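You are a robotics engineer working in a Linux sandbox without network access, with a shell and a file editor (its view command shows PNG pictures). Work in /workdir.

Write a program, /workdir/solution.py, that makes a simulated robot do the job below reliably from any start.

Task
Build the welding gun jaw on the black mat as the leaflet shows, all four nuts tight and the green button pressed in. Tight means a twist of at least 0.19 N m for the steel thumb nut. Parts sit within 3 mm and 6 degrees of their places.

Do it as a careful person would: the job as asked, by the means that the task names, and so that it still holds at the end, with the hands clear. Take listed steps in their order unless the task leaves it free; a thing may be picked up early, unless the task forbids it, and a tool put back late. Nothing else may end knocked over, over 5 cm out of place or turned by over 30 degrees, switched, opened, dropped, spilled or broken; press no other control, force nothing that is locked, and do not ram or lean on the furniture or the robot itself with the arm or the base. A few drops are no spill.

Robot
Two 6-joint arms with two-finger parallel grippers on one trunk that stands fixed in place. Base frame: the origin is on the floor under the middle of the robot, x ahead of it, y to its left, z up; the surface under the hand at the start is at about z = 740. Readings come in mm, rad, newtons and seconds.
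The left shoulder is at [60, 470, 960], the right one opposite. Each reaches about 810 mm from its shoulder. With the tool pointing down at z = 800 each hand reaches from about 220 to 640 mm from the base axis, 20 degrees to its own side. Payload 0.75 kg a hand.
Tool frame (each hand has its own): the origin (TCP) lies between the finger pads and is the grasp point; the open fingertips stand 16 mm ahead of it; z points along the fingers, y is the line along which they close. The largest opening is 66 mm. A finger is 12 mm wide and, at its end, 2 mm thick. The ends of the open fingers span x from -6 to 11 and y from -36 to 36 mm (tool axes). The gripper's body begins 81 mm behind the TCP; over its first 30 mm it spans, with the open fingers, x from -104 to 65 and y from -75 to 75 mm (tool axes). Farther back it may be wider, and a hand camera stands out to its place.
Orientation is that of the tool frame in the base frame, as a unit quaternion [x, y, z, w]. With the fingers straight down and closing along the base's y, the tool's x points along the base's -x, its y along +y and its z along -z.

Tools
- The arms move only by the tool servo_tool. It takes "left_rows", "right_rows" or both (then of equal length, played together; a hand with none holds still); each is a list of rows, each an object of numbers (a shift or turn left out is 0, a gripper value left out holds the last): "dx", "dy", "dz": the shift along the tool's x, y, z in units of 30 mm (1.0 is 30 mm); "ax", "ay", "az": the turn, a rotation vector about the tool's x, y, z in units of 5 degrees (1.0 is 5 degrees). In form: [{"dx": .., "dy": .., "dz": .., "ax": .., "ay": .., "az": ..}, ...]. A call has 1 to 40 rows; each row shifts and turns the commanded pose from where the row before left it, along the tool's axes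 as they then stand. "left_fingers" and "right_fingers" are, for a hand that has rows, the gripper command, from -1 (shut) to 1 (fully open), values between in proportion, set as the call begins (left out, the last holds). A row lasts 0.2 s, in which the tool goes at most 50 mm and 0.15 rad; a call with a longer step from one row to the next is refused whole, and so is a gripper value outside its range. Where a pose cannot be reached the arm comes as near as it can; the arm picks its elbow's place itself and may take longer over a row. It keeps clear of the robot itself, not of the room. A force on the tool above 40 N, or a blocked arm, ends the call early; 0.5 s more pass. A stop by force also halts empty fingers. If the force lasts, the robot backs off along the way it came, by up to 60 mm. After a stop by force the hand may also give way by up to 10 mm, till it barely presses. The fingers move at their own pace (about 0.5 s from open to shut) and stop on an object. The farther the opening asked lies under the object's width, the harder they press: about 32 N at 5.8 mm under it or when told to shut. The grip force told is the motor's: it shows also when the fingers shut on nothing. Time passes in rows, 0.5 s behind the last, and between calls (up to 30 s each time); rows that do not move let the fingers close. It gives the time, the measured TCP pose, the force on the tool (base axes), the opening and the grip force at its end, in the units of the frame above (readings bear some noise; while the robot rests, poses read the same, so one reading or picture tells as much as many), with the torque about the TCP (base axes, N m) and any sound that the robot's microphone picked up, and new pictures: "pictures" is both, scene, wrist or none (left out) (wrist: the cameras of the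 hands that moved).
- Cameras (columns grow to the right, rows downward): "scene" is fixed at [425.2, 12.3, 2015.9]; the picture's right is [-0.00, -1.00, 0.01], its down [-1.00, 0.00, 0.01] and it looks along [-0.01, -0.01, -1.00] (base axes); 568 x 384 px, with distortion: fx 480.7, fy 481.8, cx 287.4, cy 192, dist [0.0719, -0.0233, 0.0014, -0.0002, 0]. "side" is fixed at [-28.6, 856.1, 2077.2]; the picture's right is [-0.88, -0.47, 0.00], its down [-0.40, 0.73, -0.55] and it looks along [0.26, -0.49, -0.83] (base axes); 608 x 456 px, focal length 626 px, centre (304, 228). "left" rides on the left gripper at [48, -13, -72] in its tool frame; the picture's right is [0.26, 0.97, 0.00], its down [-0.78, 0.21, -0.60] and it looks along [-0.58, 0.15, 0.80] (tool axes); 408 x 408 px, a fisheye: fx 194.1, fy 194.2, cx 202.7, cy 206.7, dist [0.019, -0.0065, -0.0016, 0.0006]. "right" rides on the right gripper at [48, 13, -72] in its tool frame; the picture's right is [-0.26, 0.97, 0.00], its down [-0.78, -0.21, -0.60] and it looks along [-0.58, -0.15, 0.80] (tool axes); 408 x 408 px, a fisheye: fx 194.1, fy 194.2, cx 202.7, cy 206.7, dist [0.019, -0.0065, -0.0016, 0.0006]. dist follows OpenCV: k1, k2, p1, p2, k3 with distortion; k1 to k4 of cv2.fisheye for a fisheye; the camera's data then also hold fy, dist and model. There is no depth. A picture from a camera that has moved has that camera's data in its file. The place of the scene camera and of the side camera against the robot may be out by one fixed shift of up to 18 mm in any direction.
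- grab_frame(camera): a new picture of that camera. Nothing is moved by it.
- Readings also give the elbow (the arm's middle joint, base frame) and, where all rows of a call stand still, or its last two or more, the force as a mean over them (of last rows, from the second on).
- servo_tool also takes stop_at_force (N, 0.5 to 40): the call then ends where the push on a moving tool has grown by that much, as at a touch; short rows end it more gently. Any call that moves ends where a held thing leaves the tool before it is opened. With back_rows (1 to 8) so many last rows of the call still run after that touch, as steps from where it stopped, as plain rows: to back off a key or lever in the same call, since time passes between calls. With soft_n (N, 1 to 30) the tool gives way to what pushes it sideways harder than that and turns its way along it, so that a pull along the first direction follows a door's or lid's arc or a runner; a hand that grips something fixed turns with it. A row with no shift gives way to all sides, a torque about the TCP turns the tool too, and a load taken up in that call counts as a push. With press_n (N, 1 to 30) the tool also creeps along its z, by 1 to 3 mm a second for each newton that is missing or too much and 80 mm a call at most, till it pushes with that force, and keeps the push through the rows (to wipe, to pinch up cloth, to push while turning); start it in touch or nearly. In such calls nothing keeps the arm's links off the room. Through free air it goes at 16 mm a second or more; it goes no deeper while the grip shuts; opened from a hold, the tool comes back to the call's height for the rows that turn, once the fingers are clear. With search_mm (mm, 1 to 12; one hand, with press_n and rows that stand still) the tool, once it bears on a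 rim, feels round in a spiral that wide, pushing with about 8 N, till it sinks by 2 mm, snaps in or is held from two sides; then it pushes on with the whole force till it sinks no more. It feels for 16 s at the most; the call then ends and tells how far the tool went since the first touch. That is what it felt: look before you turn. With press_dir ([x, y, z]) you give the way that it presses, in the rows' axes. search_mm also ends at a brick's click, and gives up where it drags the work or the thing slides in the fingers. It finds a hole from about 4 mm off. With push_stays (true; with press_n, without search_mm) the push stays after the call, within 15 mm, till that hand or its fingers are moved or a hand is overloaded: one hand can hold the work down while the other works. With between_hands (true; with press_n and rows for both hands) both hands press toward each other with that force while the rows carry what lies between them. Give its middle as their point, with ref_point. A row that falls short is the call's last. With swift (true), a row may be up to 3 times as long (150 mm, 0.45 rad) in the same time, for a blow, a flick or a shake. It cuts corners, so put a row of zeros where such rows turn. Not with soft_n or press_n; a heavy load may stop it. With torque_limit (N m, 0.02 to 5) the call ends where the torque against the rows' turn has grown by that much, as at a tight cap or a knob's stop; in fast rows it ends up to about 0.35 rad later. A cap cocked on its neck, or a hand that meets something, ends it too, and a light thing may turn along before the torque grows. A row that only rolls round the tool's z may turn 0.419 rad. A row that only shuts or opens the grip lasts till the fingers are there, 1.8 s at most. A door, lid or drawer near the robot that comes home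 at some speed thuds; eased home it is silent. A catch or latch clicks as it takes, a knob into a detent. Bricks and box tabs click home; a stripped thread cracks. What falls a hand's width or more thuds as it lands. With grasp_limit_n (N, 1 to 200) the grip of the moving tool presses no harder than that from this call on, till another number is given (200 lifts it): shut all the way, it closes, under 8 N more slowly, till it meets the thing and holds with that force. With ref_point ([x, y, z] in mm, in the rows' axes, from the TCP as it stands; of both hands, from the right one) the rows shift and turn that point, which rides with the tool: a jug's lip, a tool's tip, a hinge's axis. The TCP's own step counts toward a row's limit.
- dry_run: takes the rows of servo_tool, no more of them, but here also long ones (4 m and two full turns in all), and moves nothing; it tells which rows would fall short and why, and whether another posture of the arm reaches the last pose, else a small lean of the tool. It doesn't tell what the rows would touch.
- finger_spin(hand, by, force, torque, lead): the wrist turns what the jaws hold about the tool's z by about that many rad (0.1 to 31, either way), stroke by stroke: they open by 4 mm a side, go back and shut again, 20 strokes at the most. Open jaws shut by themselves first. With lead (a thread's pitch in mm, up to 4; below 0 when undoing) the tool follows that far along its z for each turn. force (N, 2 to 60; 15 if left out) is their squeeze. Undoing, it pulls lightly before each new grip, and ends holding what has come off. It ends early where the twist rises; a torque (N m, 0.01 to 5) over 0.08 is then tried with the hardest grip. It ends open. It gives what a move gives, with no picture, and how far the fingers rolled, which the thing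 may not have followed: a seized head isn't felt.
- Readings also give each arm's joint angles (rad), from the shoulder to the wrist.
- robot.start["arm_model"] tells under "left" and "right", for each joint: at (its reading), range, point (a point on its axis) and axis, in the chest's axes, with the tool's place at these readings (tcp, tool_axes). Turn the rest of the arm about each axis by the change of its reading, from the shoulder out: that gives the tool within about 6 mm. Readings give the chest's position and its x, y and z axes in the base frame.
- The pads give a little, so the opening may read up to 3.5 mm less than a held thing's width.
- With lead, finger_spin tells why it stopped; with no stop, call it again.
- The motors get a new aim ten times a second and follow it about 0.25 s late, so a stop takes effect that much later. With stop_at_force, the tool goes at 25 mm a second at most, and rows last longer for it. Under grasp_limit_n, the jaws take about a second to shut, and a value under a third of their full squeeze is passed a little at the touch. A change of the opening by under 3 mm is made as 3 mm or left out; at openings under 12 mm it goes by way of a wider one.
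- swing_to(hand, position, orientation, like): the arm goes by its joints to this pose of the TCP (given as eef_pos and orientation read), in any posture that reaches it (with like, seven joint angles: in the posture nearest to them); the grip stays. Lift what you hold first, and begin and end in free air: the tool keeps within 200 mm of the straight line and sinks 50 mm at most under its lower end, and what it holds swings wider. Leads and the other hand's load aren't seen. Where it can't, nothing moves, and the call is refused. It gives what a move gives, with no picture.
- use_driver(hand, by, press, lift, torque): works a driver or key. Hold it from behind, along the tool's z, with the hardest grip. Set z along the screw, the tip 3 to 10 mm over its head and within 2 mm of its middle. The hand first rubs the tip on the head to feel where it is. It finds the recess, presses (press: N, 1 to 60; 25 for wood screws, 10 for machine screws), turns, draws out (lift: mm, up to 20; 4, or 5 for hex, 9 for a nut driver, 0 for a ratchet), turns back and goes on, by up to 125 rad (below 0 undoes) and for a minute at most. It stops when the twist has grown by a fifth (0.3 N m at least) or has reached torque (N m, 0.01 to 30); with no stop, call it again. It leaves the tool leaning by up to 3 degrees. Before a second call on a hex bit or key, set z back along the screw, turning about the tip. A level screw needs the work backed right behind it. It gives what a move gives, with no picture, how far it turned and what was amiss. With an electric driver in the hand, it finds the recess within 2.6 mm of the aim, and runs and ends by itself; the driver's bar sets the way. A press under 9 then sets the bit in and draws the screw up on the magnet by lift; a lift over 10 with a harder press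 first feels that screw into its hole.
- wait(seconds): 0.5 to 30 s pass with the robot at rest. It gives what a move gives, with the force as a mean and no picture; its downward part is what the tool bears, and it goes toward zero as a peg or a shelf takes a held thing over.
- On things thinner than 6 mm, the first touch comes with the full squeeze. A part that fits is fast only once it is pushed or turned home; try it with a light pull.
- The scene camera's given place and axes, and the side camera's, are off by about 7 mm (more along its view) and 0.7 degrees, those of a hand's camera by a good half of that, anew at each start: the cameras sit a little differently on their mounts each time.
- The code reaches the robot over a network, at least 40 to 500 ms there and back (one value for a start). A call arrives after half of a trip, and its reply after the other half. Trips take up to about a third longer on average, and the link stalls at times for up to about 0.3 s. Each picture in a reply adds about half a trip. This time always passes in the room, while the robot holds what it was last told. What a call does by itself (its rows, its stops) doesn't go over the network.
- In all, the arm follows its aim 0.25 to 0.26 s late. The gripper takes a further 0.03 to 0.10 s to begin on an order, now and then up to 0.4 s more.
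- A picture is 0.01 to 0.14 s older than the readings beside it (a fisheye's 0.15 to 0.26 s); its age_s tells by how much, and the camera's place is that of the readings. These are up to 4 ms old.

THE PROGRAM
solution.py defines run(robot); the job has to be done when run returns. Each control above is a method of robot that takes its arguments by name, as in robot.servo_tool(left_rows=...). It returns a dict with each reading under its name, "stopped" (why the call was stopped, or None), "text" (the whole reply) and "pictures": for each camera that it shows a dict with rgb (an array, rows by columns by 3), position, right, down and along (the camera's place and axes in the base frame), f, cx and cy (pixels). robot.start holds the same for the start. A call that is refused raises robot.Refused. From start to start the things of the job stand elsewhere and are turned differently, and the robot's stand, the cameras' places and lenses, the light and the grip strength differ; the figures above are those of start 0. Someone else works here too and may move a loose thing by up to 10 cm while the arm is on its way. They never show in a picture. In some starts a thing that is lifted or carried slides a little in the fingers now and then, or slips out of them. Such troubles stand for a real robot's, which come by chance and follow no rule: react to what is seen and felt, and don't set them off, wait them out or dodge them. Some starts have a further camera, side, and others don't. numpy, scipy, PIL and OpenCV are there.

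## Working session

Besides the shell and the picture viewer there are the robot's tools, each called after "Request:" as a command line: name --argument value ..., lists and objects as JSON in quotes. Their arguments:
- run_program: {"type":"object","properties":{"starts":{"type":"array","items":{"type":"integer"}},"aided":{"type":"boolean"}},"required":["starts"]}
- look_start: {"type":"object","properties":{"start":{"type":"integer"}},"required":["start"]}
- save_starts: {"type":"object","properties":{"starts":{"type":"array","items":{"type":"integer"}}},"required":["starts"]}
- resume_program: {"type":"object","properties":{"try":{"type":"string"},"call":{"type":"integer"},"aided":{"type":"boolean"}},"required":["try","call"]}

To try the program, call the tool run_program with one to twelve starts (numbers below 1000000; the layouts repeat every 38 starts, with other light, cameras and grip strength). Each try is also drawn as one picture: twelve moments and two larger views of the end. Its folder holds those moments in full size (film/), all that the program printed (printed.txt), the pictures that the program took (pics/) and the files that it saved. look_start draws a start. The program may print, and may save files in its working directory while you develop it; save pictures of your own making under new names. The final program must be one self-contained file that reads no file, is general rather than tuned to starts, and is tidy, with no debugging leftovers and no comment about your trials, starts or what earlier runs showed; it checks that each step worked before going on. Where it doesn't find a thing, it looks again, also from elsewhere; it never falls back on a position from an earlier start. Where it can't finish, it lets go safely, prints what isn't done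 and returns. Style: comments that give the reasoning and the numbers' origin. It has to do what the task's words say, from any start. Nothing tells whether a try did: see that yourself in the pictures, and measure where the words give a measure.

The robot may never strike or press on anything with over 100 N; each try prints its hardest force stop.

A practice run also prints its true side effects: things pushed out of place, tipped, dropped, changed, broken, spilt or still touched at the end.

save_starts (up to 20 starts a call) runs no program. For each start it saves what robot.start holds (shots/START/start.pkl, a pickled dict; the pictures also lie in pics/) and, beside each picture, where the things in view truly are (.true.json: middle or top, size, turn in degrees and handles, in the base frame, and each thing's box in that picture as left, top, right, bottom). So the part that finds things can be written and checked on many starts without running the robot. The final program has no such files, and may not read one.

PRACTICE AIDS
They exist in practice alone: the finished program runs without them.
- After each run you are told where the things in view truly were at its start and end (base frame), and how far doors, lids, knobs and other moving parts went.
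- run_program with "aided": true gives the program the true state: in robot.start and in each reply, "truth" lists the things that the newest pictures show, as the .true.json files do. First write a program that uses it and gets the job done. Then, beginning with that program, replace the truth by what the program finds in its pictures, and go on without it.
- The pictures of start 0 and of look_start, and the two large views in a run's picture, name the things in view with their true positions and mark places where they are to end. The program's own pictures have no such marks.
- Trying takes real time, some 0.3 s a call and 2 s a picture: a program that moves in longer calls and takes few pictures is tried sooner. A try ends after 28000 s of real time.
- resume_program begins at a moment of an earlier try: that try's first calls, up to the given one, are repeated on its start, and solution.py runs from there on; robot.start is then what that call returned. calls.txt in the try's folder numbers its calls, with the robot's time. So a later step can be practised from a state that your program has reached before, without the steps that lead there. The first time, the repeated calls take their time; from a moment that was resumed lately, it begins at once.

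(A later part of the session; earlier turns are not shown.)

```bash
cd /workdir; grep -v " o[0-9]* [lr] \|TRUE\|REPLY\|foot" runs/051_start10/log.txt | cut -c1-200
```

```text
[541 0s] restored /workdir/runs/047_start10/ck_541_1993.8.pkl 0.02800000000000001
[541 0s]   stroke left lean 1 arc 322 cpu0.3
[553 2012s] PH base mean 0.121 amp 0.097 max 0.21 phase 25.8 wphase 4.2 w 23.76 
[557 2022s]    stroke {'torque_limit': 0.08} True 0 F [-1.   1.4 -0.6] depth 7.1 24.2
[560 2031s]    stroke {'torque_limit': 0.12} False 120 F [-2.8  2.9 -0.6] depth 10.2 23.8
[562 2044s]    stroke {'torque_limit': 0.15} False 120 F [-0.2 -1.  -4.7] depth 4.2 23.8
[566 2058s]    stroke {} False 120 F [ 1.7 -0.6  0.3] depth 6.5 23.8
[569 2070s]    stroke {} False 120 F [ 3.6 -3.1  0. ] depth 6.3 23.7
[579 2087s] PH plain mean 0.136 amp 0.099 max 0.24 phase 1.1 wphase 7.4 w 23.76 
[584 2102s]    stroke {} False 38 F [-4.4  5.4 -1.5] depth 3.5 24.0
[591 2130s]    stroke {'torque_limit': 0.16} False 120 F [ 5.4 -9.  -1.7] depth 3.9 23.7
[593 2141s]    stroke {'torque_limit': 0.2} False 120 F [ 6.5 -9.3 -1.5] depth 6.5 23.7
[605 2162s] PH 25 7 mean 0.102 amp 0.118 max 0.21 phase 2.1 wphase 9.4 w 23.76 
[609 2177s]    stroke {} False 120 F [0.3 1.2 3.8] depth 11.1 23.8
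[611 2188s]    stroke {'torque_limit': 0.16} False 120 F [-3.8  3.3  1.8] depth 10.7 23.8
[613 2201s]    stroke {'torque_limit': 0.2} False 120 F [-0.3  4.2  0.2] depth 8.7 23.8
[627 2225s] PH -1 10 mean 0.139 amp 0.078 max 0.22 phase 27.6 wphase 4.7 w 23.76 
[631 2241s]    stroke {} False 120 F [-2.4  3.8  0.7] depth 14.0 23.8
[633 2251s]    stroke {'torque_limit': 0.16} False 120 F [-5.3  4.5 -0.6] depth 12.9 23.8
[635 2264s]    stroke {'torque_limit': 0.2} False 120 F [ 2.4 -4.3  1.1] depth 10.8 23.7
[647 2285s] PH -1 13 mean 0.128 amp 0.093 max 0.24 phase 28.7 wphase 7.4 w 23.76 
[651 2300s]    stroke {} False 120 F [ 7.3 -2.5 -2. ] depth 12.7 21.1
[654 2313s]    stroke {'torque_limit': 0.16} False 120 F [ 7.4 -1.7 -2.7] depth 13.9 21.0
[656 2325s]    stroke {'torque_limit': 0.2} True 97 F [-6.7 10.2  0.1] depth 10.4 22.9
[669 2347s] PH 25 11 mean 0.136 amp 0.097 max 0.23 phase 12.5 wphase 21.6 w 23.76 
```

```bash
cd /workdir && sed -n '104,125p' src/c_parts.py; grep -n "BROWN_WASHER = " src/c_parts.py; sed -n '/PH -1 13/,$p' runs/051_start10/log.txt | cut -c1-150
```

```text
MOVABLE = SMALL + LARGE

# The gripper in the tool frame, measured from its own camera and from the other hand's. The
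# fingers (y from half the opening) taper to a tip 10 mm wide whose middle is at x = 3.4.
TIP_Z, PAD_X = 17.8, 3.4
FINGERS = {side: Shape(prism(rectangle(-22.1, 19.8, side * 5.6, side * 26.8, -40), rectangle(-1.5, 8.3, 0, side * 1.9, TIP_Z), "black", 2.5),
                       rod((16.7, side * 6, -48.5), (16.7, side * 25.7, -48.5), 10.7, "black"),
                       box(-29, 21, side * 5.6, side * 26, -75, -40, "black", 8)) for side in (1, -1)}
BODY = Shape(box(-23, 23, -47, 47, -81, -64, "black", 9), box(-23, 23, -75, 75, -111, -81, "black", 9),
             box(-25, 25, -25, 25, -215, -111, "black", 12), box(-108, -23, -24, 24, -138, -78, "black", 12))
LENS_BOX = Shape(box(-12, 12, -12, 12, -24, -1, "black", 6))
# The robot's own platform and its arms' feet in the base frame, as far out as dry_run keeps the hands from them.
PLATFORM = Shape(box(-300, 168, -610, 610, 770, 834, "black", 60), *(box(-50, 168, y - 175, y + 175, 834, 850, "black", 60) for y in (-470, 470)))

# How each paint looks beside the bench's wood: log(red / green), log(blue / green) and log brightness,
# less the wood's. Given are a face that looks up, a wall in the shade, and the scatter about them.
PAINTS = dict(
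    wood=((0, 0, 0.08), (0.03, -0.04, -0.45), (0.04, 0.06, 0.15)),
    black=((-0.18, 0.29, -0.75), (0, 0.05, -1.9), (0.08, 0.14, 0.22)),
    blue=((-0.45, 0.6, -0.2), (-0.65, 0.72, -1.5), (0.13, 0.1, 0.25)),
    brass=((0, -0.42, 0), (0.18, -0.85, -0.9), (0.1, 0.17, 0.3)),
    brown=((0.15, 0.13, -0.38), (0.2, 0.03, -1.1), (0.07, 0.08, 0.2)),
95:BROWN_WASHER = turned("brown washer", 2, [(0, 5, 24)], 9, "brown")
[647 2285s] PH -1 13 mean 0.128 amp 0.093 max 0.24 phase 28.7 wphase 7.4 w 23.76 
[649 2292s]    o26 l 0.95 s1.5 n6 F[ 0.05 -0.56  1.65] w36.0 z844 cpu0.1
[650 2295s]    o27 l 0.92 s1.5 n6 F[ 1.65 -1.29  1.34] w36.0 z808 cpu0.0
[650 2295s]    foot 0.8 miss [ 0.9  0.9 -1. ] base [388.8  73.8] -98.1
[651 2300s]    stroke {} False 120 F [ 7.3 -2.5 -2. ] depth 12.7 21.1
[652 2306s]    o28 l 0.92 s3.8 n6 F[ 6.98 -6.74 -1.75] w36.2 z813 cpu0.0
[653 2308s]    foot 1.2 miss [-0.2  1.2 -2.1] base [391.1  73.3] -99.2
[654 2313s]    stroke {'torque_limit': 0.16} False 120 F [ 7.4 -1.7 -2.7] depth 13.9 21.0
[655 2319s]    o29 l 0.89 s4.3 n6 F[ 7.74 -7.37 -2.  ] w36.0 z811 cpu0.0
[655 2319s]    foot 1.6 miss [-1.3  0.4  1.3] base [394.   72.9] -100.4
[656 2325s]    REPLY servo_tool stopped in row 18 (left hand): the torque grew by the amount asked; the commanded pose is now the measured one stopped
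[656 2325s]    stroke {'torque_limit': 0.2} True 97 F [-6.7 10.2  0.1] depth 10.4 22.9
[659 2332s]    o30 l 0.84 s3.4 n6 F[ 2.05 -2.52  1.13] w35.8 z843 cpu0.1
[660 2335s]    o31 l 0.80 s2.7 n6 F[ 1.08 -1.63  1.98] w35.8 z817 cpu0.1
[660 2335s]    foot 0.8 miss [ 0.4 -1.9  1.6] base [396.7  73.4] -101.5
[669 2347s] PH 25 11 mean 0.136 amp 0.097 max 0.23 phase 12.5 wphase 21.6 w 23.76 
```

```bash
cd /workdir; ls; wc -l src/*; cat src/e_arm.py
```

```text
a.txt
aid.py
b.txt
built.py
bundle.pkl
bundle.py
bundle2.pkl
cf_0.pkl
ck.py
dev.py
dv.py
e1.py
e2.py
e3.py
e4.py
e5.py
e6.py
e7.py
e8.py
e9.py
ed.py
exp_base.py
fing.pkl
fing.py
fing2.pkl
guard_s.pkl
half.py
kin.py
lay0.pkl
lay11.pkl
lay7.pkl
lay9.pkl
lg.sh
mk.py
mo.py
models_dev.py
o1.txt
o2.txt
one.py
pics
rows.pkl
runs
s1.txt
s2.txt
seg.sh
shots
sim.py
sim_e8.txt
solution.py
src
src_bak1
src_bak2
src_bak3
src_bak4
src_bak5
src_bak6
src_bak7
src_bak8
src_bak9
start0
t1.py
t10.py
t11.py
t12.py
t13.py
t14.py
t15.py
t16.py
t17.py
t18.py
t19.py
t2.py
t20.py
t21.py
t22.py
t23.py
t24.py
t25.py
t26.py
t27.py
t28.py
t29.py
t3.py
t30.py
t31.py
t32.py
t33.py
t34.py
t35.py
t36.py
t4.py
t40.py
t41.py
t42.py
t43.py
t44.py
t45.py
t46.py
t47.py
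t48.py
t49.py
t5.py
t50.py
t6.py
t60.py
t61.py
t62.py
t63.py
t64.py
t65.py
t66.py
t67.py
t7.py
t8.py
t9.py
tab.py
top.txt
tr.sh
upto.py
v
vis.py
x1.py
x10.py
x11.py
x12.py
x13.py
x2.py
x3.py
x4.py
x5.py
x6.py
x7.py
x8.py
x9.py
xl.py
   266 src/a_geometry.py
   155 src/b_camera.py
   131 src/c_parts.py
   226 src/d_belief.py
   323 src/e_arm.py
   122 src/f_eyes.py
   558 src/g_finder.py
   281 src/h_planner.py
   356 src/i_hands.py
   669 src/j_build.py
    12 src/k_main.py
  3099 total


# ----------------------------------------------------------------------------------------------
# The arms. Link lengths and ranges are those of robot.start["arm_model"].
# ----------------------------------------------------------------------------------------------
ELBOW = np.array([59.55, 0, 300])
UPPER_ARM, KINK, FOREARM, HAND = norm(ELBOW), np.arctan2(ELBOW[0], ELBOW[2]), 300.0, 199.8
# A little inside the ranges, and away from a straight elbow or wrist, where rows fall short.
LOWEST = np.array([-170, -95, 11.2 + 19, -120, 14, -168]) * DEG
HIGHEST = np.array([170, 66, 165, 120, 121, 168]) * DEG
OPEN = 66.0
DOWN = np.diag([-1.0, 1, -1])
HEAVY = 11.4  # N m on the shoulder, by Tool.loads; from about 12.2 on its motor can hold the arm out, but not raise it


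class Trouble(Exception):
    """A step has not worked; whoever catches this looks again."""


def quaternion_to_matrix(q):
    q = unit(q) * np.sign(q[3] or 1)
    return rot(unit(q[:3]) * 2 * np.arctan2(norm(q[:3]), q[3]))


def matrix_to_quaternion(R):
    v = rotvec(R)
    return [*(unit(v) * np.sin(norm(v) / 2)), np.cos(norm(v) / 2)]


class Tool(Frame):
    """Where a tool truly is, given its joint readings.

    The readings miss the truth by six joint offsets, four joints' sag under gravity and a shifted,
    tilted shoulder mount. What these leave (about 1 mm) is this frame's own error, which holds
    nearby and fades as the arm moves on.
    """
    LOCAL = spread(0.9, 0.22)

    class Errors:
        def __init__(self, belief):
            self.values = np.zeros(16)
            belief.add(self, np.diag(np.r_[np.array([1.8, 1.8, 1.8, 2.5, 2, 2, 0.5, 0.5, 0.5, 0.5]) * DEG, 3, 3, 3, [0.4 * DEG] * 3] ** 2))

        def absorb(self, step):
            self.values += step

    def __init__(self, belief, shoulder, q):
        super().__init__(belief, None, self.LOCAL)
        self.shoulder, self.q, self.rest, self.errors = shoulder, q, np.zeros(6), self.Errors(belief)
        self.payload = 0.0  # kg between the fingers
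        self.absorb(np.zeros(6))

    def chain(self, q):
        """The pose that joint angles q give a flawless arm, and each joint's place and axis."""
        waist = rot(Z * q[0])
        upper = waist @ rot(Y * q[1])
        lower = upper @ rot(Y * q[2])
        rolled = lower @ rot(Z * q[3])
        R = rolled @ rot(Y * q[4]) @ rot(Z * q[5])
        elbow = self.shoulder + upper @ ELBOW
        wrist = elbow + FOREARM * lower[:, 2]
        return (pose(wrist + HAND * R[:, 2], R), np.array([self.shoulder, self.shoulder, elbow, wrist, wrist, wrist]),
                np.array([Z, waist[:, 1], upper[:, 1], lower[:, 2], rolled[:, 1], R[:, 2]]))

    def solve(self, T):
        """The flawless arm's joint angles for one or many poses, elbow up (straight if out of reach)."""
        x, y, z = np.moveaxis(T[..., :3, 3] - HAND * T[..., :3, 2] - self.shoulder, -1, 0)
        bend = np.arccos(np.clip((x * x + y * y + z * z - UPPER_ARM ** 2 - FOREARM ** 2) / (2 * UPPER_ARM * FOREARM), -1, 1))
        waist = np.arctan2(y, x)
        pitch = np.arctan2(np.hypot(x, y), z) - np.arctan2(FOREARM * np.sin(bend), UPPER_ARM + FOREARM * np.cos(bend)) + bend
        side = np.stack([-np.sin(waist), np.cos(waist), 0 * waist], -1)
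        ahead = np.stack([np.cos(waist) * np.sin(pitch), np.sin(waist) * np.sin(pitch), np.cos(pitch)], -1)
        M = np.stack([np.cross(side, ahead), side, ahead], -2) @ T[..., :3, :3]
        return np.stack([waist, pitch - bend - KINK, bend + KINK, np.arctan2(M[..., 1, 2], M[..., 0, 2]),
                         np.arccos(np.clip(M[..., 2, 2], -1, 1)), np.arctan2(M[..., 2, 1], -M[..., 2, 0])], -1)

    def loads(self, q, links=1.0):
        """Gravity's torque (N m) on each joint, from the payload and about 0.8, 0.8 and 1 kg in the three links."""
        T, places, axes = self.chain(q)
        centres = np.array([(places[1] + places[2]) / 2, (places[2] + places[3]) / 2, (places[3] + T[:3, 3]) / 2, T[:3, 3]])
        masses = np.c_[links * np.array([[0, 0, 0], [0.8, 0.8, 1], [0, 0.8, 1], [0, 0, 1], [0, 0, 1], [0, 0, 0]]), np.full(6, self.payload)]
        moments = masses @ centres - masses.sum(1, keepdims=True) * places
        return 9.8e-3 * (moments[:, 0] * axes[:, 1] - moments[:, 1] * axes[:, 0])

    def strain(self, T, payload):
        """The shoulder's entry of loads() at one or many poses."""
        waist, pitch = np.moveaxis(self.solve(T)[..., :2], -1, 0)
        tip, along = (v[..., 0] * np.cos(waist) + v[..., 1] * np.sin(waist) for v in (T[..., :3, 3] - self.shoulder, T[..., :3, 2]))
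        return 9.8e-3 * (0.8 * UPPER_ARM * np.sin(pitch + KINK) + 0.9 * (tip - HAND * along) + (0.5 + payload) * tip)

    def bent(self, q):
        return self.errors.values[:6] + np.r_[0, self.errors.values[6:10], 0] * self.loads(q)

    def mount(self):
        return nudged(pose(self.shoulder), self.errors.values[10:]) @ pose(-self.shoulder)

    def truly(self, q):
        return nudged(self.mount() @ self.chain(q + self.bent(q))[0], self.rest)

    def readings_for(self, T):
        """The joint readings at which the tool is truly at T."""
        q = self.solve(inverse(self.mount()) @ nudged(T, -self.rest))
        return q - self.bent(q)

    def slack(self, T):
        """How far (rad) the joints stay inside their working ranges at one or many poses; below 0 is out of reach."""
        q = self.solve(inverse(self.mount()) @ T)
        read = q - self.bent(self.q)
        return np.minimum(np.minimum(read - LOWEST, HIGHEST - read).min(-1), q[..., 2] - LOWEST[2])

    def absorb(self, step):
        self.rest = self.rest + step
        self.known = None

    @property
    def T(self):
        if self.known is None:
            self.known = self.truly(self.q)
        return self.known

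    def slopes(self):
        J = super().slopes()
        T, places, axes = self.chain(self.q + self.bent(self.q))
        joints = np.c_[np.cross(axes, T[:3, 3] - places), axes].T
        J[:, self.errors.slot] = np.c_[joints, (joints * self.loads(self.q))[:, 1:5], carry(T[:3, 3] - self.shoulder)]
        return J

    def moved_to(self, q):
        way = norm(q - self.q)
        if way > 1e-4:
            stays = np.exp(-way / (30 * DEG))
            J = np.zeros((6, len(self.belief.P)))
            J[:, self.slot] = stays * np.eye(6)
            self.belief.replace(self, J)
            # The second term is the encoders' step of 0.088 degrees.
            self.loosen((1 - stays ** 2) * self.LOCAL + spread(0.2, 0.04))
            self.q, self.rest, self.known = q, stays * self.rest, None


class Arm:
    """Moves one hand to true poses, allowing for the joints' friction."""

    def __init__(self, robot, belief, side):
        self.robot, self.side = robot, side
        self.sign = 1 if side == "left" else -1
        start = robot.start
        self.tool = Tool(belief, np.array([60.0, 470 * self.sign, 960]), self.angles(start))
        told = pose(start[side + "_eef_pos"], quaternion_to_matrix(start[side + "_orientation"]))
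        self.lens_box = inverse(told) @ View(start["pictures"][side]).told
        self.camera = Frame(belief, self.lens_box, spread((3.2, 2.5, 3.8), 0.35), self.tool)
        self.wood, self.calibrated = None, False  # the bench's colour in this camera; whether its mount is known
        self.aim = None  # the commanded pose, while it is known
        self.learned, self.droop = np.zeros((2, 6)), np.zeros(6)
        self.lean = np.zeros(6)  # which way each joint was last drawn
        self.held, self.held_width, self.source = None, 0.0, None  # the part in the fingers, its width, and where it lay
        self.tried = []  # the tool's poses in earlier attempts at the present step
        self.read(start)

    def angles(self, reply):
        q = np.array(reply[self.side + "_joint angles"])[[0, 1, 3, 4, 5, 6]]
        return q * [-self.sign, 1, 1, -self.sign, 1, -self.sign]

    def read(self, reply):
        self.reply = reply
        self.tool.moved_to(self.angles(reply))
        self.width = reply[self.side + "_width"]
        self.force = np.array(reply.get(self.side + "_mean force") or reply[self.side + "_force"])
        if reply.get("stopped"):
            self.aim = None
        return reply

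    @property
    def T(self):
        return self.tool.T

    @property
    def q(self):
        return self.tool.q

    def radial(self, place):
        """The level direction from the shoulder to a place."""
        return unit((place - self.tool.shoulder) * (1, 1, 0))

    def within_reach(self, T):
        """T, drawn towards the shoulder as far as the elbow needs it."""
        for _ in range(150):
            if self.tool.solve(inverse(self.tool.mount()) @ T)[2] > LOWEST[2]:
                break
            T = shifted(T, -1.2 * self.radial(T[:3, 3] - HAND * T[:3, 2]))
        return T

    def barred(self, T, points):
        """How much higher each of the gripper's points at T would have to be for the robot to let it go there.

        It keeps its hands off its own platform by the joints' readings, however far off those are. The bounds are
        dry_run's (x 183, z 838) and the further margin that a moving arm keeps.
        """
        if points[:, 0].min() > 240:
            return -np.inf
        read = apply(self.tool.chain(self.tool.readings_for(T))[0] @ inverse(T), points)
        return np.where(read[:, 0] < 184, 845 - read[:, 2], -np.inf)

    def by_wrist(self, T, point):
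        """The small motion (up or down, and a turn about point) after which T needs only the wrist's joints to move.

        They have far less friction than the shoulder and the elbow.
        """
        present, wanted = (U[:3, 3] - HAND * U[:3, 2] - point for U in (self.T, T))
        rise = (present[2] - np.sqrt(wanted @ wanted - present[:2] @ present[:2])) * Z
        return pose(point + rise, turn_onto(wanted, present - rise)) @ pose(-point)

    def pieces(self, opening):
        """The gripper's shapes with their poses in the tool frame."""
        return [(FINGERS[s], pose((0, s * opening / 2, 0))) for s in (1, -1)] + [(BODY, np.eye(4)), (LENS_BOX, self.lens_box)]

    def play(self, q):
        """Reading minus command of each joint while its angle rises (row 0) or falls (row 1).

        Friction holds a joint anywhere between the two, and grows with the load that it lifts.
        """
        load = self.tool.loads(q)
        rising = [-0.12, 0.22, -0.1, -0.13, -0.12, -0.2]
        falling = [0.18, 0.55 + 0.24 * load[1], 0.8, 0.13, 0.25, 0.2]
        # The motors allow for the links' weight, but not for the payload's.
        yielding = self.tool.loads(q, 0) * (0, 0.2, 0.4, 0.6, 0.6, 0)
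        return (np.array([rising, falling]) + yielding) * DEG + self.learned + self.droop

    def command_for(self, q, before):
        """The commanded joint angles that draw the joints from before to q.

        A joint that hardly has to move keeps its side of the play, since crossing it jolts the arm.
        """
        rising, falling = self.play(q)
        self.lean = np.clip(self.lean + (q - before) / (0.05 * DEG), -1, 1)
        return q - (rising + falling) / 2 - self.lean * (rising - falling) / 2

    def learn(self, q, before):
        """After a free move from before towards q: mends the play of the joints that have moved, or should have."""
        miss = np.clip(self.q - q, -0.8 * DEG, 0.8 * DEG) * (abs(self.lean) == 1) * (np.maximum(abs(self.q - before), abs(q - before)) > 0.15 * DEG)
        self.learned[(self.lean < 0).astype(int), range(6)] += 0.2 * miss
        self.droop += 0.3 * miss

    def rows(self, q, before, pace):
        """Rows that draw the joints from before to q, at most pace mm or pace / 300 rad each."""
        if q[1] < before[1] and self.tool.loads(q)[1] > HEAVY - 0.8:  # the shoulder has little left to speed up with
            pace = min(pace, 15)
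        step, rows = gap(self.aim, self.tool.chain(self.command_for(q, before))[0]), []
        count = int(max(norm(step[:3]) / pace, norm(step[3:]) / min(pace / 300, 0.14))) + 1
        for _ in range(count):
            R = self.aim[:3, :3]
            rows.append(dict(zip(("dx", "dy", "dz", "ax", "ay", "az"), map(float, np.r_[step[:3] / 30 @ R, step[3:] / (5 * DEG) @ R] / count))))
            self.aim = nudged(self.aim, step / count)
        return rows

    @property
    def emptied(self):
        """Whether what the fingers held has got out of them."""
        return self.held is not None and self.width < self.held_width - 3.5

    def order(self, control, **arguments):
        try:
            return self.read(control(**arguments))
        except self.robot.Refused as refusal:
            self.aim = None
            raise Trouble(f"the {self.side} arm refused: {refusal}")

    def servo(self, rows, opening=None, **options):
        if opening is not None:
            options[self.side + "_fingers"] = float(np.clip(2 * opening / OPEN - 1, -1, 1))
        return self.order(self.robot.servo_tool, **{self.side + "_rows": rows}, **options)

    def push(self, force):
        """Presses straight down for two seconds, which leaves the command unknown."""
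        self.aim = None
        return self.servo([{}] * 10, press_n=force, press_dir=list(map(float, -self.T[2, :3])))

    def swing(self, q):
        """Goes to joint readings q by an absolute order, which also makes the command known again."""
        q = self.command_for(q, self.q)
        aim = self.tool.chain(q)[0]
        like = np.insert(q * [-self.sign, 1, 1, -self.sign, 1, -self.sign], 2, 0)
        self.aim = aim
        self.order(self.robot.swing_to, hand=self.side, position=list(map(float, aim[:3, 3])),
                   orientation=list(map(float, matrix_to_quaternion(aim[:3, :3]))), like=list(map(float, like)))
        if self.aim is None:
            raise Trouble(f"the {self.side} hand was stopped: {self.reply['stopped']}")

    def follow(self, path, pace=45, picture=False, free=True, **options):
        """Follows a path of joint readings; free says that nothing will touch the hand on the way."""
        if self.aim is None:  # after a stop the command is unknown by as much as the joints' play
            self.lean = np.zeros(6)
            try:
                self.swing(self.q)
            except Trouble:  # as right beside the robot's own platform; then the readings have to do
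                self.aim = self.tool.chain(self.q)[0]
        start = self.q
        rows = [row for q, before in zip(path, [start] + list(path)) for row in self.rows(q, before, pace)]
        rows += [{}] * (2 if picture else 1)  # a fisheye's picture is up to 0.26 s old
        while rows:
            call, rows = rows[:40], rows[40:]
            reply = self.servo(call, pictures="wrist" if picture and not rows else "none", **options)
            if reply["stopped"] and "torque_limit" in options and "torque" in reply["stopped"]:
                break
            if reply["stopped"]:
                raise Trouble(f"the {self.side} hand was stopped: {reply['stopped']}")
        if self.emptied:
            raise Trouble(f"the {self.held.kind.name} has slipped out")
        if free and len(path):
            # Friction leaves the tool 5 mm off at most; if it is held back by more, the robot has changed the command.
            if norm(gap(self.tool.truly(path[-1]), self.T)[:3]) < 10:
                self.learn(path[-1], start)
            else:
                self.aim = None
        return reply

    def line(self, *poses, step=20.0):
        """Joint readings along straight ways through these true poses, at most step mm apart."""
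        path = []
        for T, U in zip((self.T,) + poses, poses):
            way = gap(T, U)
            count = int(max(norm(way[:3]) / step, norm(way[3:]) / max(step / 200, 0.05))) + 1
            path += [self.tool.readings_for(self.within_reach(nudged(T, way * (k + 1) / count))) for k in range(count)]
        return path
```

```bash
cd /workdir; sed -n 1,420p src/j_build.py
```

```text
# ----------------------------------------------------------------------------------------------
# Building: the leaflet's steps, and fitting a held part over its studs
# ----------------------------------------------------------------------------------------------
class Seat:
    """A part's place in the base plate's frame. gates: the heights at which a close fit begins on the way
    down. drop: how far the part may slide by itself, if the gripper has no room. tips: how it is
    expected to tip until the handle plate holds it down. on: the tipping seat that it lies on."""

    def __init__(self, kind, xy, z, gates, drop=0, tips=None, on=None, home=None):
        self.kind, self.T, self.gates, self.drop, self.tips, self.on, self.home = kind, flat_pose(*xy, z), gates, drop, tips, on, home
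        self.thing, self.place, self.twist, self.done = None, None, 0, False

    @property
    def tipped(self):
        if self.on:
            return self.on.thing.local @ inverse(self.on.T)
        return np.eye(4) if self.tips is None else self.tips

    @property
    def steady(self):
        return self.on is None and self.tips is None and self.kind not in (CYLINDER, PIN)


def tipping(edge, towards, degrees):
    """The motion of something that tips over an edge of what it lies on."""
    return pose(edge, rot(unit(np.cross(Z, towards)) * degrees * DEG)) @ pose(-np.array(edge))


def leaflet_steps():
    A, B, P, C = STUDS.values()
    between = np.add(A, B) / 2
    sleeves = 38.0  # the tops of the bush and the sleeves, 30 mm on the plate's 8
    # Both arms are heavier at their tubes, and tip as far as their holes' play or the mat lets them.
    straight = Seat(STRAIGHT, A, 14, [sleeves], 1, tipping((112.5, 0, 14), X, 4))
    hooked = Seat(HOOKED, P, 14, [sleeves], 1, tipping((142, 59, 14), (0.92, 0.38, 0), 6.5))
    return [Seat(BUSH, P, 8, [SHORT], 25), Seat(SLEEVE, A, 8, [LONG], 25), Seat(SLEEVE, B, 8, [LONG], 25),
            Seat(WHITE_WASHER, P, 8, [sleeves], 12), Seat(STRIP, between, 8, [sleeves], 5), straight, hooked,
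            Seat(WHITE_WASHER, P, 32, [sleeves], 2, on=hooked), Seat(STRIP, between, 32, [sleeves], 2, on=straight),
            Seat(CYLINDER, C, 8, [SHORT], 1), Seat(SPACER, C, 20, [SHORT], 25), Seat(PIN, LEVER_HOLE, 14, [28, 20], 2, home=14),
            Seat(TOP, A, 38, [LONG, SHORT], 1, home=38), Seat(BROWN_WASHER, A, 46, [LONG], 8), Seat(BROWN_WASHER, B, 46, [LONG], 8),
            # A nut sinks 3 mm before its thread begins, and is home 8 mm lower.
            *(Seat(NUT, stud, top - 3, [top + 1], 1, home=top - 11) for stud, top in ((A, LONG), (B, LONG), (P, SHORT), (C, SHORT))),
            Seat(BUTTON, BUTTON_HOLE, 43, [46], home=39)]


class Fitting:
    """Brings a held part down to its seat."""

    def __init__(self, builder, arm, seat, end):
        self.builder, self.arm, self.seat, self.end, self.base, self.thing = builder, arm, seat, end, builder.base, arm.held
        self.gate = seat.gates[0]
        self.grip = self.thing.local

    @property
    def place(self):
        """Where the part belongs, in the base plate's frame. The rod's eye and the pin go where the lever truly is."""
        T, scene = self.seat.T, self.builder.scene
        lever = lambda: apply(scene.one(HOOKED).local, (0, 50, 6))
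        if self.seat.kind is CYLINDER:
            T = T @ flat_pose(0, 0, 0, azimuth(lever() - T[:3, 3]))
        if self.seat.kind is PIN:
            T = flat_pose(*(lever() if self.gate < 25 else apply(scene.one(CYLINDER).local, (125, 0, 20)))[:2], T[2, 3])
        return T @ self.end["twin"]  # the look-alike that the part is held as

    @property
    def miss(self):
        return gap(self.place, inverse(self.base.T) @ self.thing.T)

    @property
    def height(self):
        """Of the part's lowest face, at the hole that is nearest to the fingers."""
        return self.seat.T[2, 3] + (apply(inverse(self.base.T) @ self.thing.T, self.key) - apply(self.place, self.key))[2]

    @property
    def askew(self):
        """Whether it has met a rim and swung in the pads; a part's play on its stud allows it 9 degrees at most."""
        return norm(self.miss[3:5]) > 11 * DEG

    @property
    def entered(self):
        """Whether it is past the gate's rim, and not beside it; a strip can rest on one sleeve while it dips onto the other."""
        other_end = 47.5 * abs(self.miss[4]) - 0.6 if self.seat.kind is STRIP else 0
        return self.height + max(other_end, 0) <= self.gate - 2.2 and norm(self.miss[:2]) < 5 and not self.askew

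    @property
    def key(self):
        return np.array({STRAIGHT: (95, 0, 0), TOP: (55, 45, 0)}.get(self.seat.kind, (0, 0, 0)), float)

    def target(self, height, aside=(0, 0), turn=0):
        """The tool's pose for the part at this height. If a touch has tilted it in the pads, the tool doesn't follow."""
        wanted = self.base.T @ shifted(self.place, np.r_[aside, height - self.seat.T[2, 3]]) @ flat_pose(0, 0, 0, turn)
        tool = wanted @ inverse(self.grip)
        tool = nudged(tool, gap(tool @ self.thing.local, wanted) * (0, 0, 0, 0, 0, not self.seat.kind.profile))
        return shifted(tool, apply(wanted, self.key) - apply(tool @ self.thing.local, self.key))

    def look(self, touched=True):
        arm, thing, scene = self.arm, self.thing, self.builder.scene
        thing.loosen(about_middle(thing.kind, thing.local, thing.wobble(0.3, 0.7)))
        if touched:
            self.base.loosen(Builder.JOSTLED)
        view = self.builder.watch(arm)
        for kind in {CYLINDER: (HOOKED,), PIN: (HOOKED, CYLINDER)}.get(thing.kind, ()):
            scene.one(kind).loosen(spread(0.2, (0.3, 0.3, 0.3 + 0.5 * touched)))
            self.builder.track(scene.one(kind), [view])
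        scene.drop_views()
        if not touched:
            self.grip = thing.local

    def go(self, *heights, step=20.0, pace=8, touched=True):
        self.arm.follow(self.arm.line(*map(self.target, heights), step=step), pace, picture=True, free=not touched)
        self.look(touched)

    def wobble(self, height):
        """Rubs the part round on the rim in a spiral, turning it a little to and fro, so that it drops in."""
        turns = np.arange(14) * np.pi / 4
        circle = np.minimum(1 + turns / 2, 3)[:, None] * np.c_[np.cos(turns), np.sin(turns)]
        twists = np.sin(1.5 * turns) * (0.8 * DEG if self.seat.kind in (STRIP, STRAIGHT, TOP) else 0)
        poses = [self.target(height, aside, twist) for aside, twist in zip(circle, twists)] + [self.target(height)]
        self.arm.follow([self.arm.tool.readings_for(T) for T in poses], picture=True, free=False)
        self.look()

    def approach(self):
        """Comes down to the studs' tops in free air, so that the last look is a close one."""
        if self.height > max(self.gate, LONG) + 25:
            self.go(max(self.gate, LONG) + 12, pace=12, touched=False)
        elif self.seat.kind in (CYLINDER, PIN):
            self.look(False)
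        if self.gate < SHORT and self.seat.kind not in (PIN, BUTTON):
            self.go(LONG + 5, pace=12, touched=False)

    def enter(self, gate):
        """Gets the part past the rim at a gate."""
        self.gate = gate
        for _ in range(8):
            first = gate == self.seat.gates[0]
            if self.askew:  # the tool takes the swing up in free air
                self.go(gate + 12, touched=False)
            self.go(*(gate + above for above in ((9, 3) if first else (2,))), touched=not first)
            depth = 8 if self.seat.on else 6  # the arm pushes with about 1.5 N for each mm that it falls short
            self.go(gate - depth, step=2, pace=3)
            if not self.entered and not self.askew:
                self.wobble(gate - depth + 1)
            if self.entered:
                return
        raise Trouble(f"the {self.seat.kind.name} does not go on")

    def lower(self):
        """Goes down to the seat in stages, so that a jam is met with 25 N at most. What still jams is left to slide by itself."""
        goal, jams = self.seat.T[2, 3] + self.end["rise"], 0
        while self.height > goal + 1.5 and jams < 2:
            before = self.height
            self.go(max(goal - 1, before - 16), step=5, pace=6)
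            if self.height > max(goal + 1.5, before - 4):
                jams += 1
                self.wobble(max(self.height - 5, goal - 2))


class Screwing:
    """Runs a nut down its stud and tightens it, stroke by stroke.

    Where the arm cannot stand upright over the stud, the leaning hand swings round it on a cone.
    """
    PITCH, HEAD, OPENING = 1.25, 10.0, 36.0  # an M8 thread; the middle of the nut's head; 6 mm clear on each side
    STEP = 7.5 * DEG
    # N m: where the nut plainly bears; as the task asks; and enough, since the pads slip at 0.22 to 0.33.
    SNUG, TIGHT, AMPLE = 0.1, 0.19, 0.28
    IDLE = 0.04  # the wrist's own friction, as it reads while a free nut is turned

    def __init__(self, builder, seat):
        self.builder, self.seat, self.nut, self.base = builder, seat, seat.thing, builder.base
        stroke = self.longest_stroke(0) or self.longest_stroke(1.5)
        if not stroke:
            raise Trouble("no hand can turn the nut")
        self.arm, self.grip, self.turns = stroke
        self.turn = None  # where on its way round the hand is

    @property
    def foot(self):
        return self.nut.local[2, 3]

    def tool(self, turn, foot, grip=None):
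        return self.base.T @ flat_pose(*self.seat.T[:2, 3], foot, turn) @ (self.grip if grip is None else grip)

    def longest_stroke(self, grace):
        """The arm, the grip and the run of clockwise turns that have both reach and room all the way down, given grace (mm and degrees)."""
        ground = Ground([thing for thing in self.builder.scene.things if thing is not self.nut])
        turns, best = -self.STEP * np.arange(96), (0,)
        # The first lean puts the wrist right over the stud. The tips stay 3 mm above the washer.
        for lean in (-PAD_X / (HAND + 11), *np.radians(np.r_[10:46:5, -10:-46:-5])):
            grip = pose(self.HEAD * Z, rot(Y * lean) @ DOWN) @ pose((-PAD_X, 0, 7 - TIP_Z))
            poses = np.array([[self.tool(turn, foot, grip) for turn in turns[:48]] for foot in (self.seat.home, LONG + 10)])
            for arm in self.builder.arms:
                slack, run = arm.tool.slack(poses).min(0), 0
                able = [s > (2 - 2 * grace) * DEG and ground.wants(arm, T, (24, self.OPENING))[1].max() < 1 + grace for s, T in zip(slack, poses[0])]
                for k, ok in enumerate(able + able):
                    run = min(run + 1, 44) * ok
                    worth = (run - 1) * (1 - abs(lean)) * (1 + 0.02 * (arm is self.builder.busy))
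                    if worth > best[0]:
                        best = (worth, arm, grip, turns[k + 1 - run:k + 1])
        return best[0] and len(best[3]) >= (4 if grace else 7) and best[1:]

    def look(self):
        self.base.loosen(Builder.JOSTLED)
        self.nut.loosen(spread((0.05, 0.05, 0.7), (0.2, 0.2, 0)))
        seen = self.builder.track(self.nut, [self.builder.watch(self.arm, self.nut)])
        self.builder.scene.drop_views()
        return seen

    def readings(self, turns, sink=0.0):
        """The joints' way through these turns, from where the shoulder and the elbow now are."""
        move = self.arm.by_wrist(self.tool(turns[0], self.foot), apply(self.base.T, (*self.seat.T[:2, 3], self.foot + self.HEAD)))
        return [self.arm.tool.readings_for(move @ self.tool(turn, self.foot - sink * (turns[0] - turn) / (2 * np.pi))) for turn in turns]

    def take_up(self, turn, within):
        """Opens, goes to a turn, and makes sure that the pads are at the nut's head, within so many mm sideways."""
        arm = self.arm
        if self.turn is None:
            self.builder.travel(arm, self.tool(turn, self.foot), opening=self.OPENING, picture=True)
            self.look()
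            self.turn = turn
        back, self.turn = np.linspace(self.turn, turn, int(abs(self.turn - turn) / self.STEP + 1.5)), turn
        arm.follow([arm.q] * 3 + [arm.tool.readings_for(self.tool(turn, self.foot)) for turn in back], opening=self.OPENING, picture=True)
        if not self.look() and not self.look():
            raise Trouble("the nut has come off its stud")
        for _ in range(3):
            miss = gap(self.tool(turn, self.foot), arm.T)[:3]
            if -2 - min(self.foot - self.seat.home, 1) < miss[2] < 2 and norm(miss[:2]) < within:
                break
            arm.follow(arm.line(self.tool(turn, self.foot)), 8)

    def twists(self, turns, steps):
        """Shuts the fingers and goes through turns, so many steps at a time. Yields the twist felt after each part."""
        arm, path = self.arm, self.readings(turns, self.PITCH)
        for k in range(1, len(path), steps):
            reply = arm.follow(path[:1] * 4 * (k == 1) + path[k:k + steps], free=False, opening=0, torque_limit=self.AMPLE)
            if arm.width < 20:
                raise Trouble("the fingers have lost the nut")
            self.turn = turns[np.argmin([norm(q - arm.q) for q in path])]
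            yield reply[arm.side + "_wrist_torque"][2] - self.IDLE
            if reply["stopped"]:
                return

    def run_down(self):
        """Makes long strokes until the nut bears.

        Pads that go on slipping round a tight nut work their way off it. From snug to slipping is
        about 40 degrees, so for the last turns the twist is felt that often.
        """
        for _ in range(int(12 * 2 * np.pi / (self.turns[0] - self.turns[-1])) + 3):
            self.take_up(self.turns[0], 4)
            left = self.foot - self.seat.home
            snug = any(twist > self.SNUG and left < 5 for twist in self.twists(self.turns, 5 if left < 3.7 else len(self.turns)))
            self.nut.local = shifted(self.nut.local, Z * (self.turn - self.turns[0]) / (2 * np.pi) * self.PITCH)
            if snug:
                return
        raise Trouble("the nut does not run down")

    def wrench(self):
        """One short stroke, which ends where the pads begin to slip over the head's twelve flats. Gives the greatest twist."""
        turns, peak = self.turns[max(len(self.turns) // 2 - 3, 0):][:7], 0
        self.take_up(turns[0], 2.5)
        for twist in self.twists(turns, 1):
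            peak = max(peak, twist)
            if peak > self.AMPLE or self.TIGHT < peak > twist + 0.05:
                break
        return peak

    def tighten(self):
        """Turns the nut until its twist is ample, or is enough and rises no more from stroke to stroke. Gives that twist."""
        before = self.seat.twist
        if not before:
            self.run_down()
        for _ in range(10):
            twist = self.wrench()
            if twist > self.AMPLE or min(twist, before) > self.TIGHT + 0.01 and abs(twist - before) < 0.035:
                break
            before = twist
        arm = self.arm
        arm.follow([arm.q] * 3 + arm.line(shifted(arm.T, 25 * Z)), 15, picture=True, opening=self.OPENING)
        return max(twist, before)


Ghost = namedtuple("Ghost", "shape T")  # something that is yet to come


class Builder(Hands):
    JOSTLED = spread((0.8, 0.8, 0), (0, 0, 0.4))  # the base plate lies loose, and any touch may shift it

    def __init__(self, robot):
        super().__init__(robot)
        self.seats = leaflet_steps()
        self.surveys, self.swivels = 0, 0
        self.found_at = None  # the base plate's pose on the mat at the start

    @property
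    def base(self):
        return self.scene.one(BASE)

    def survey(self):
        """Looks over the whole bench with both hands' cameras, and finds what is on it."""
        scene, again = self.scene, self.surveys % 2 == 1
        self.surveys += 1
        for arm in self.arms:
            arm.swing(arm.tool.solve(self.home(arm)))
        for arm in self.arms:
            for T in self.stations(arm, again):
                q = arm.tool.readings_for(T)
                arm.follow(np.linspace(arm.q, q, int(abs(q - arm.q).max() / 0.12) + 2)[1:], picture=True, opening=OPEN)
                scene.take(arm, arm.reply["pictures"].pop(arm.side))
            arm.swing(arm.tool.solve(self.home(arm)))
            views = [view for view in scene.views if view.arm is arm]
            arm.wood = wood_colour(views)
            if not arm.calibrated:
                arm.calibrated = any(scene.calibrate(views[k:k + 2]) for k in range(0, len(views) - 1, 2))
        if not scene.find_furniture():
            raise Trouble("the base plate was not found")
        scene.find_small(Relief(scene.views))
        scene.drop_views()
        self.found_at = inverse(scene.one(MAT).T) @ self.base.T
        return True

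    @property
    def work(self):
        """The base plate, and what sits on it in a known pose."""
        return [self.base] + [seat.thing for seat in self.seats if seat.thing and seat.thing.sure]

    def watch(self, arm, unsure=None):
        """A look at the work, and a second with more doubt if the work doesn't show where it should."""
        for least in (0.55, 0.45):
            view = self.look(arm, unsure)
            work = [thing for thing in self.work if thing is not unsure]
            found = [thing for thing in work if thing in view.used]
            if found and view.steadied.share(*found) > least or not self.scene.sightings(view, work, least=25):
                return view
            self.base.loosen(50 * self.JOSTLED)
        raise Trouble("the base plate is not where it was")

    def find_work(self):
        """Makes sure where the base plate is, since a mishap may have shoved it far."""
        scene, base, work = self.scene, self.base, self.work
        marker = next((thing for thing in work if thing.kind is TOP), base)
        believed, offset = base.T, inverse(marker.T) @ base.T

        def fit_at(T):
            base.reset(T, about_middle(BASE, T, RESTING + spread((5, 5, 0), (0, 0, 3))))
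            match = scene.fit(scene.views, work)
            return match.share() if match else 0, match

        try:
            for thing in work:
                thing.sure = False
            self.look_round(base)
            share, match = fit_at(believed)
            if share < 0.65:
                relief, loose = Relief(self.visit(self.round_about(base.middle))), [t for t in scene.all(TOP) if not t.built]
                found = relief.search(marker.kind, np.eye(3), marker.T[2, 3] - TABLE, scene.random, loose, "black" if marker is base else None)
                share, match = fit_at(max([believed] + [T @ offset for _, T in found], key=lambda T: fit_at(T)[0]))
            if share < 0.5:
                fit_at(believed)
                raise Trouble("the base plate was not found again")
            match.keep()
        finally:
            scene.drop_views()
            for thing in work:
                thing.sure = True

    def recover(self):
        super().recover()
        if self.base:
            self.find_work()

    def seat_stop(self, seat, base=None):
        lift = (LONG if seat.kind not in (PIN, BUTTON) else seat.gates[0]) + 6 - seat.T[2, 3]
        raised = apply(seat.tipped, seat.T[:3, 3])[2] - seat.T[2, 3] + 1 if seat.on and base is None else 0
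        return Stop(seat.kind, (self.base.T if base is None else base) @ shifted(seat.T, raised * Z), lift, seat.drop, True)

    def next_leg(self, thing, seat, stuck=()):
        """A leg that takes a part towards its seat, or (with no seat) out of the way; or else a part that has to go first.

        Parts go by way of the bench where they have to be turned over or change hands.
        """
        planner = Planner(self.scene, self.arms, thing, stuck)
        goals = [self.seat_stop(seat)] if seat else planner.spots(thing.middle)
        hindrances = [rider for T in [thing.T] + [goal.T for goal in goals[:1]] for rider in planner.riders(T)] if thing.kind in LARGE else []
        leg, spots = None, []
        # The margins shrink until there is a way, and for a part that has been round the bench to no avail.
        for grace in () if hindrances else (0, 1.5, 3, 5)[min(thing.legs // 3, 2):]:
            leg = planner.plan(goals, spots, grace=grace)
            if seat and not spots and (not leg or leg["cost"] > 2.3):
                spots = planner.spots((thing.middle + self.base.middle) / 2)
                leg = planner.plan(goals, spots, grace=grace)
            if leg:
                hindrances = sorted(leg["start"]["blockers"] | leg["end"]["blockers"] if seat else (), key=lambda other: norm(other.middle - thing.middle))
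                break
        if hindrances and not Planner(self.scene, self.arms, hindrances[0]).can_lift(3):
            return self.next_leg(thing, seat, (*stuck, hindrances[0]))
        if seat and not leg and not hindrances:  # a large neighbour may leave the fingers no room
            hindrances = [other for other in self.scene.all(*LARGE) if other is not thing and not other.built
                          and norm(other.cloud - apply(thing.T, thing.kind.centre)).min() < 40]
        if not leg and not hindrances:
            raise Trouble(f"there is no way to move the {thing.kind.name}")
        return leg, next(iter(hindrances), None)

    def carry(self, thing, seat=None):
        """Picks a part up and takes it one leg on."""
        if not self.examine(thing):
            return
        leg, hindrance = self.next_leg(thing, seat)
        if hindrance:
            return self.carry(hindrance)
        arm, last = leg["arm"], leg["stop"].fussy
        self.close_on(thing, leg)
        self.take_hold(arm, thing)
        self.lift(arm, 35)
        end = self.bring(arm, [self.seat_stop(seat) if last else leg["stop"]])
        if not end:
            self.set_aside(arm)
        elif last:
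```

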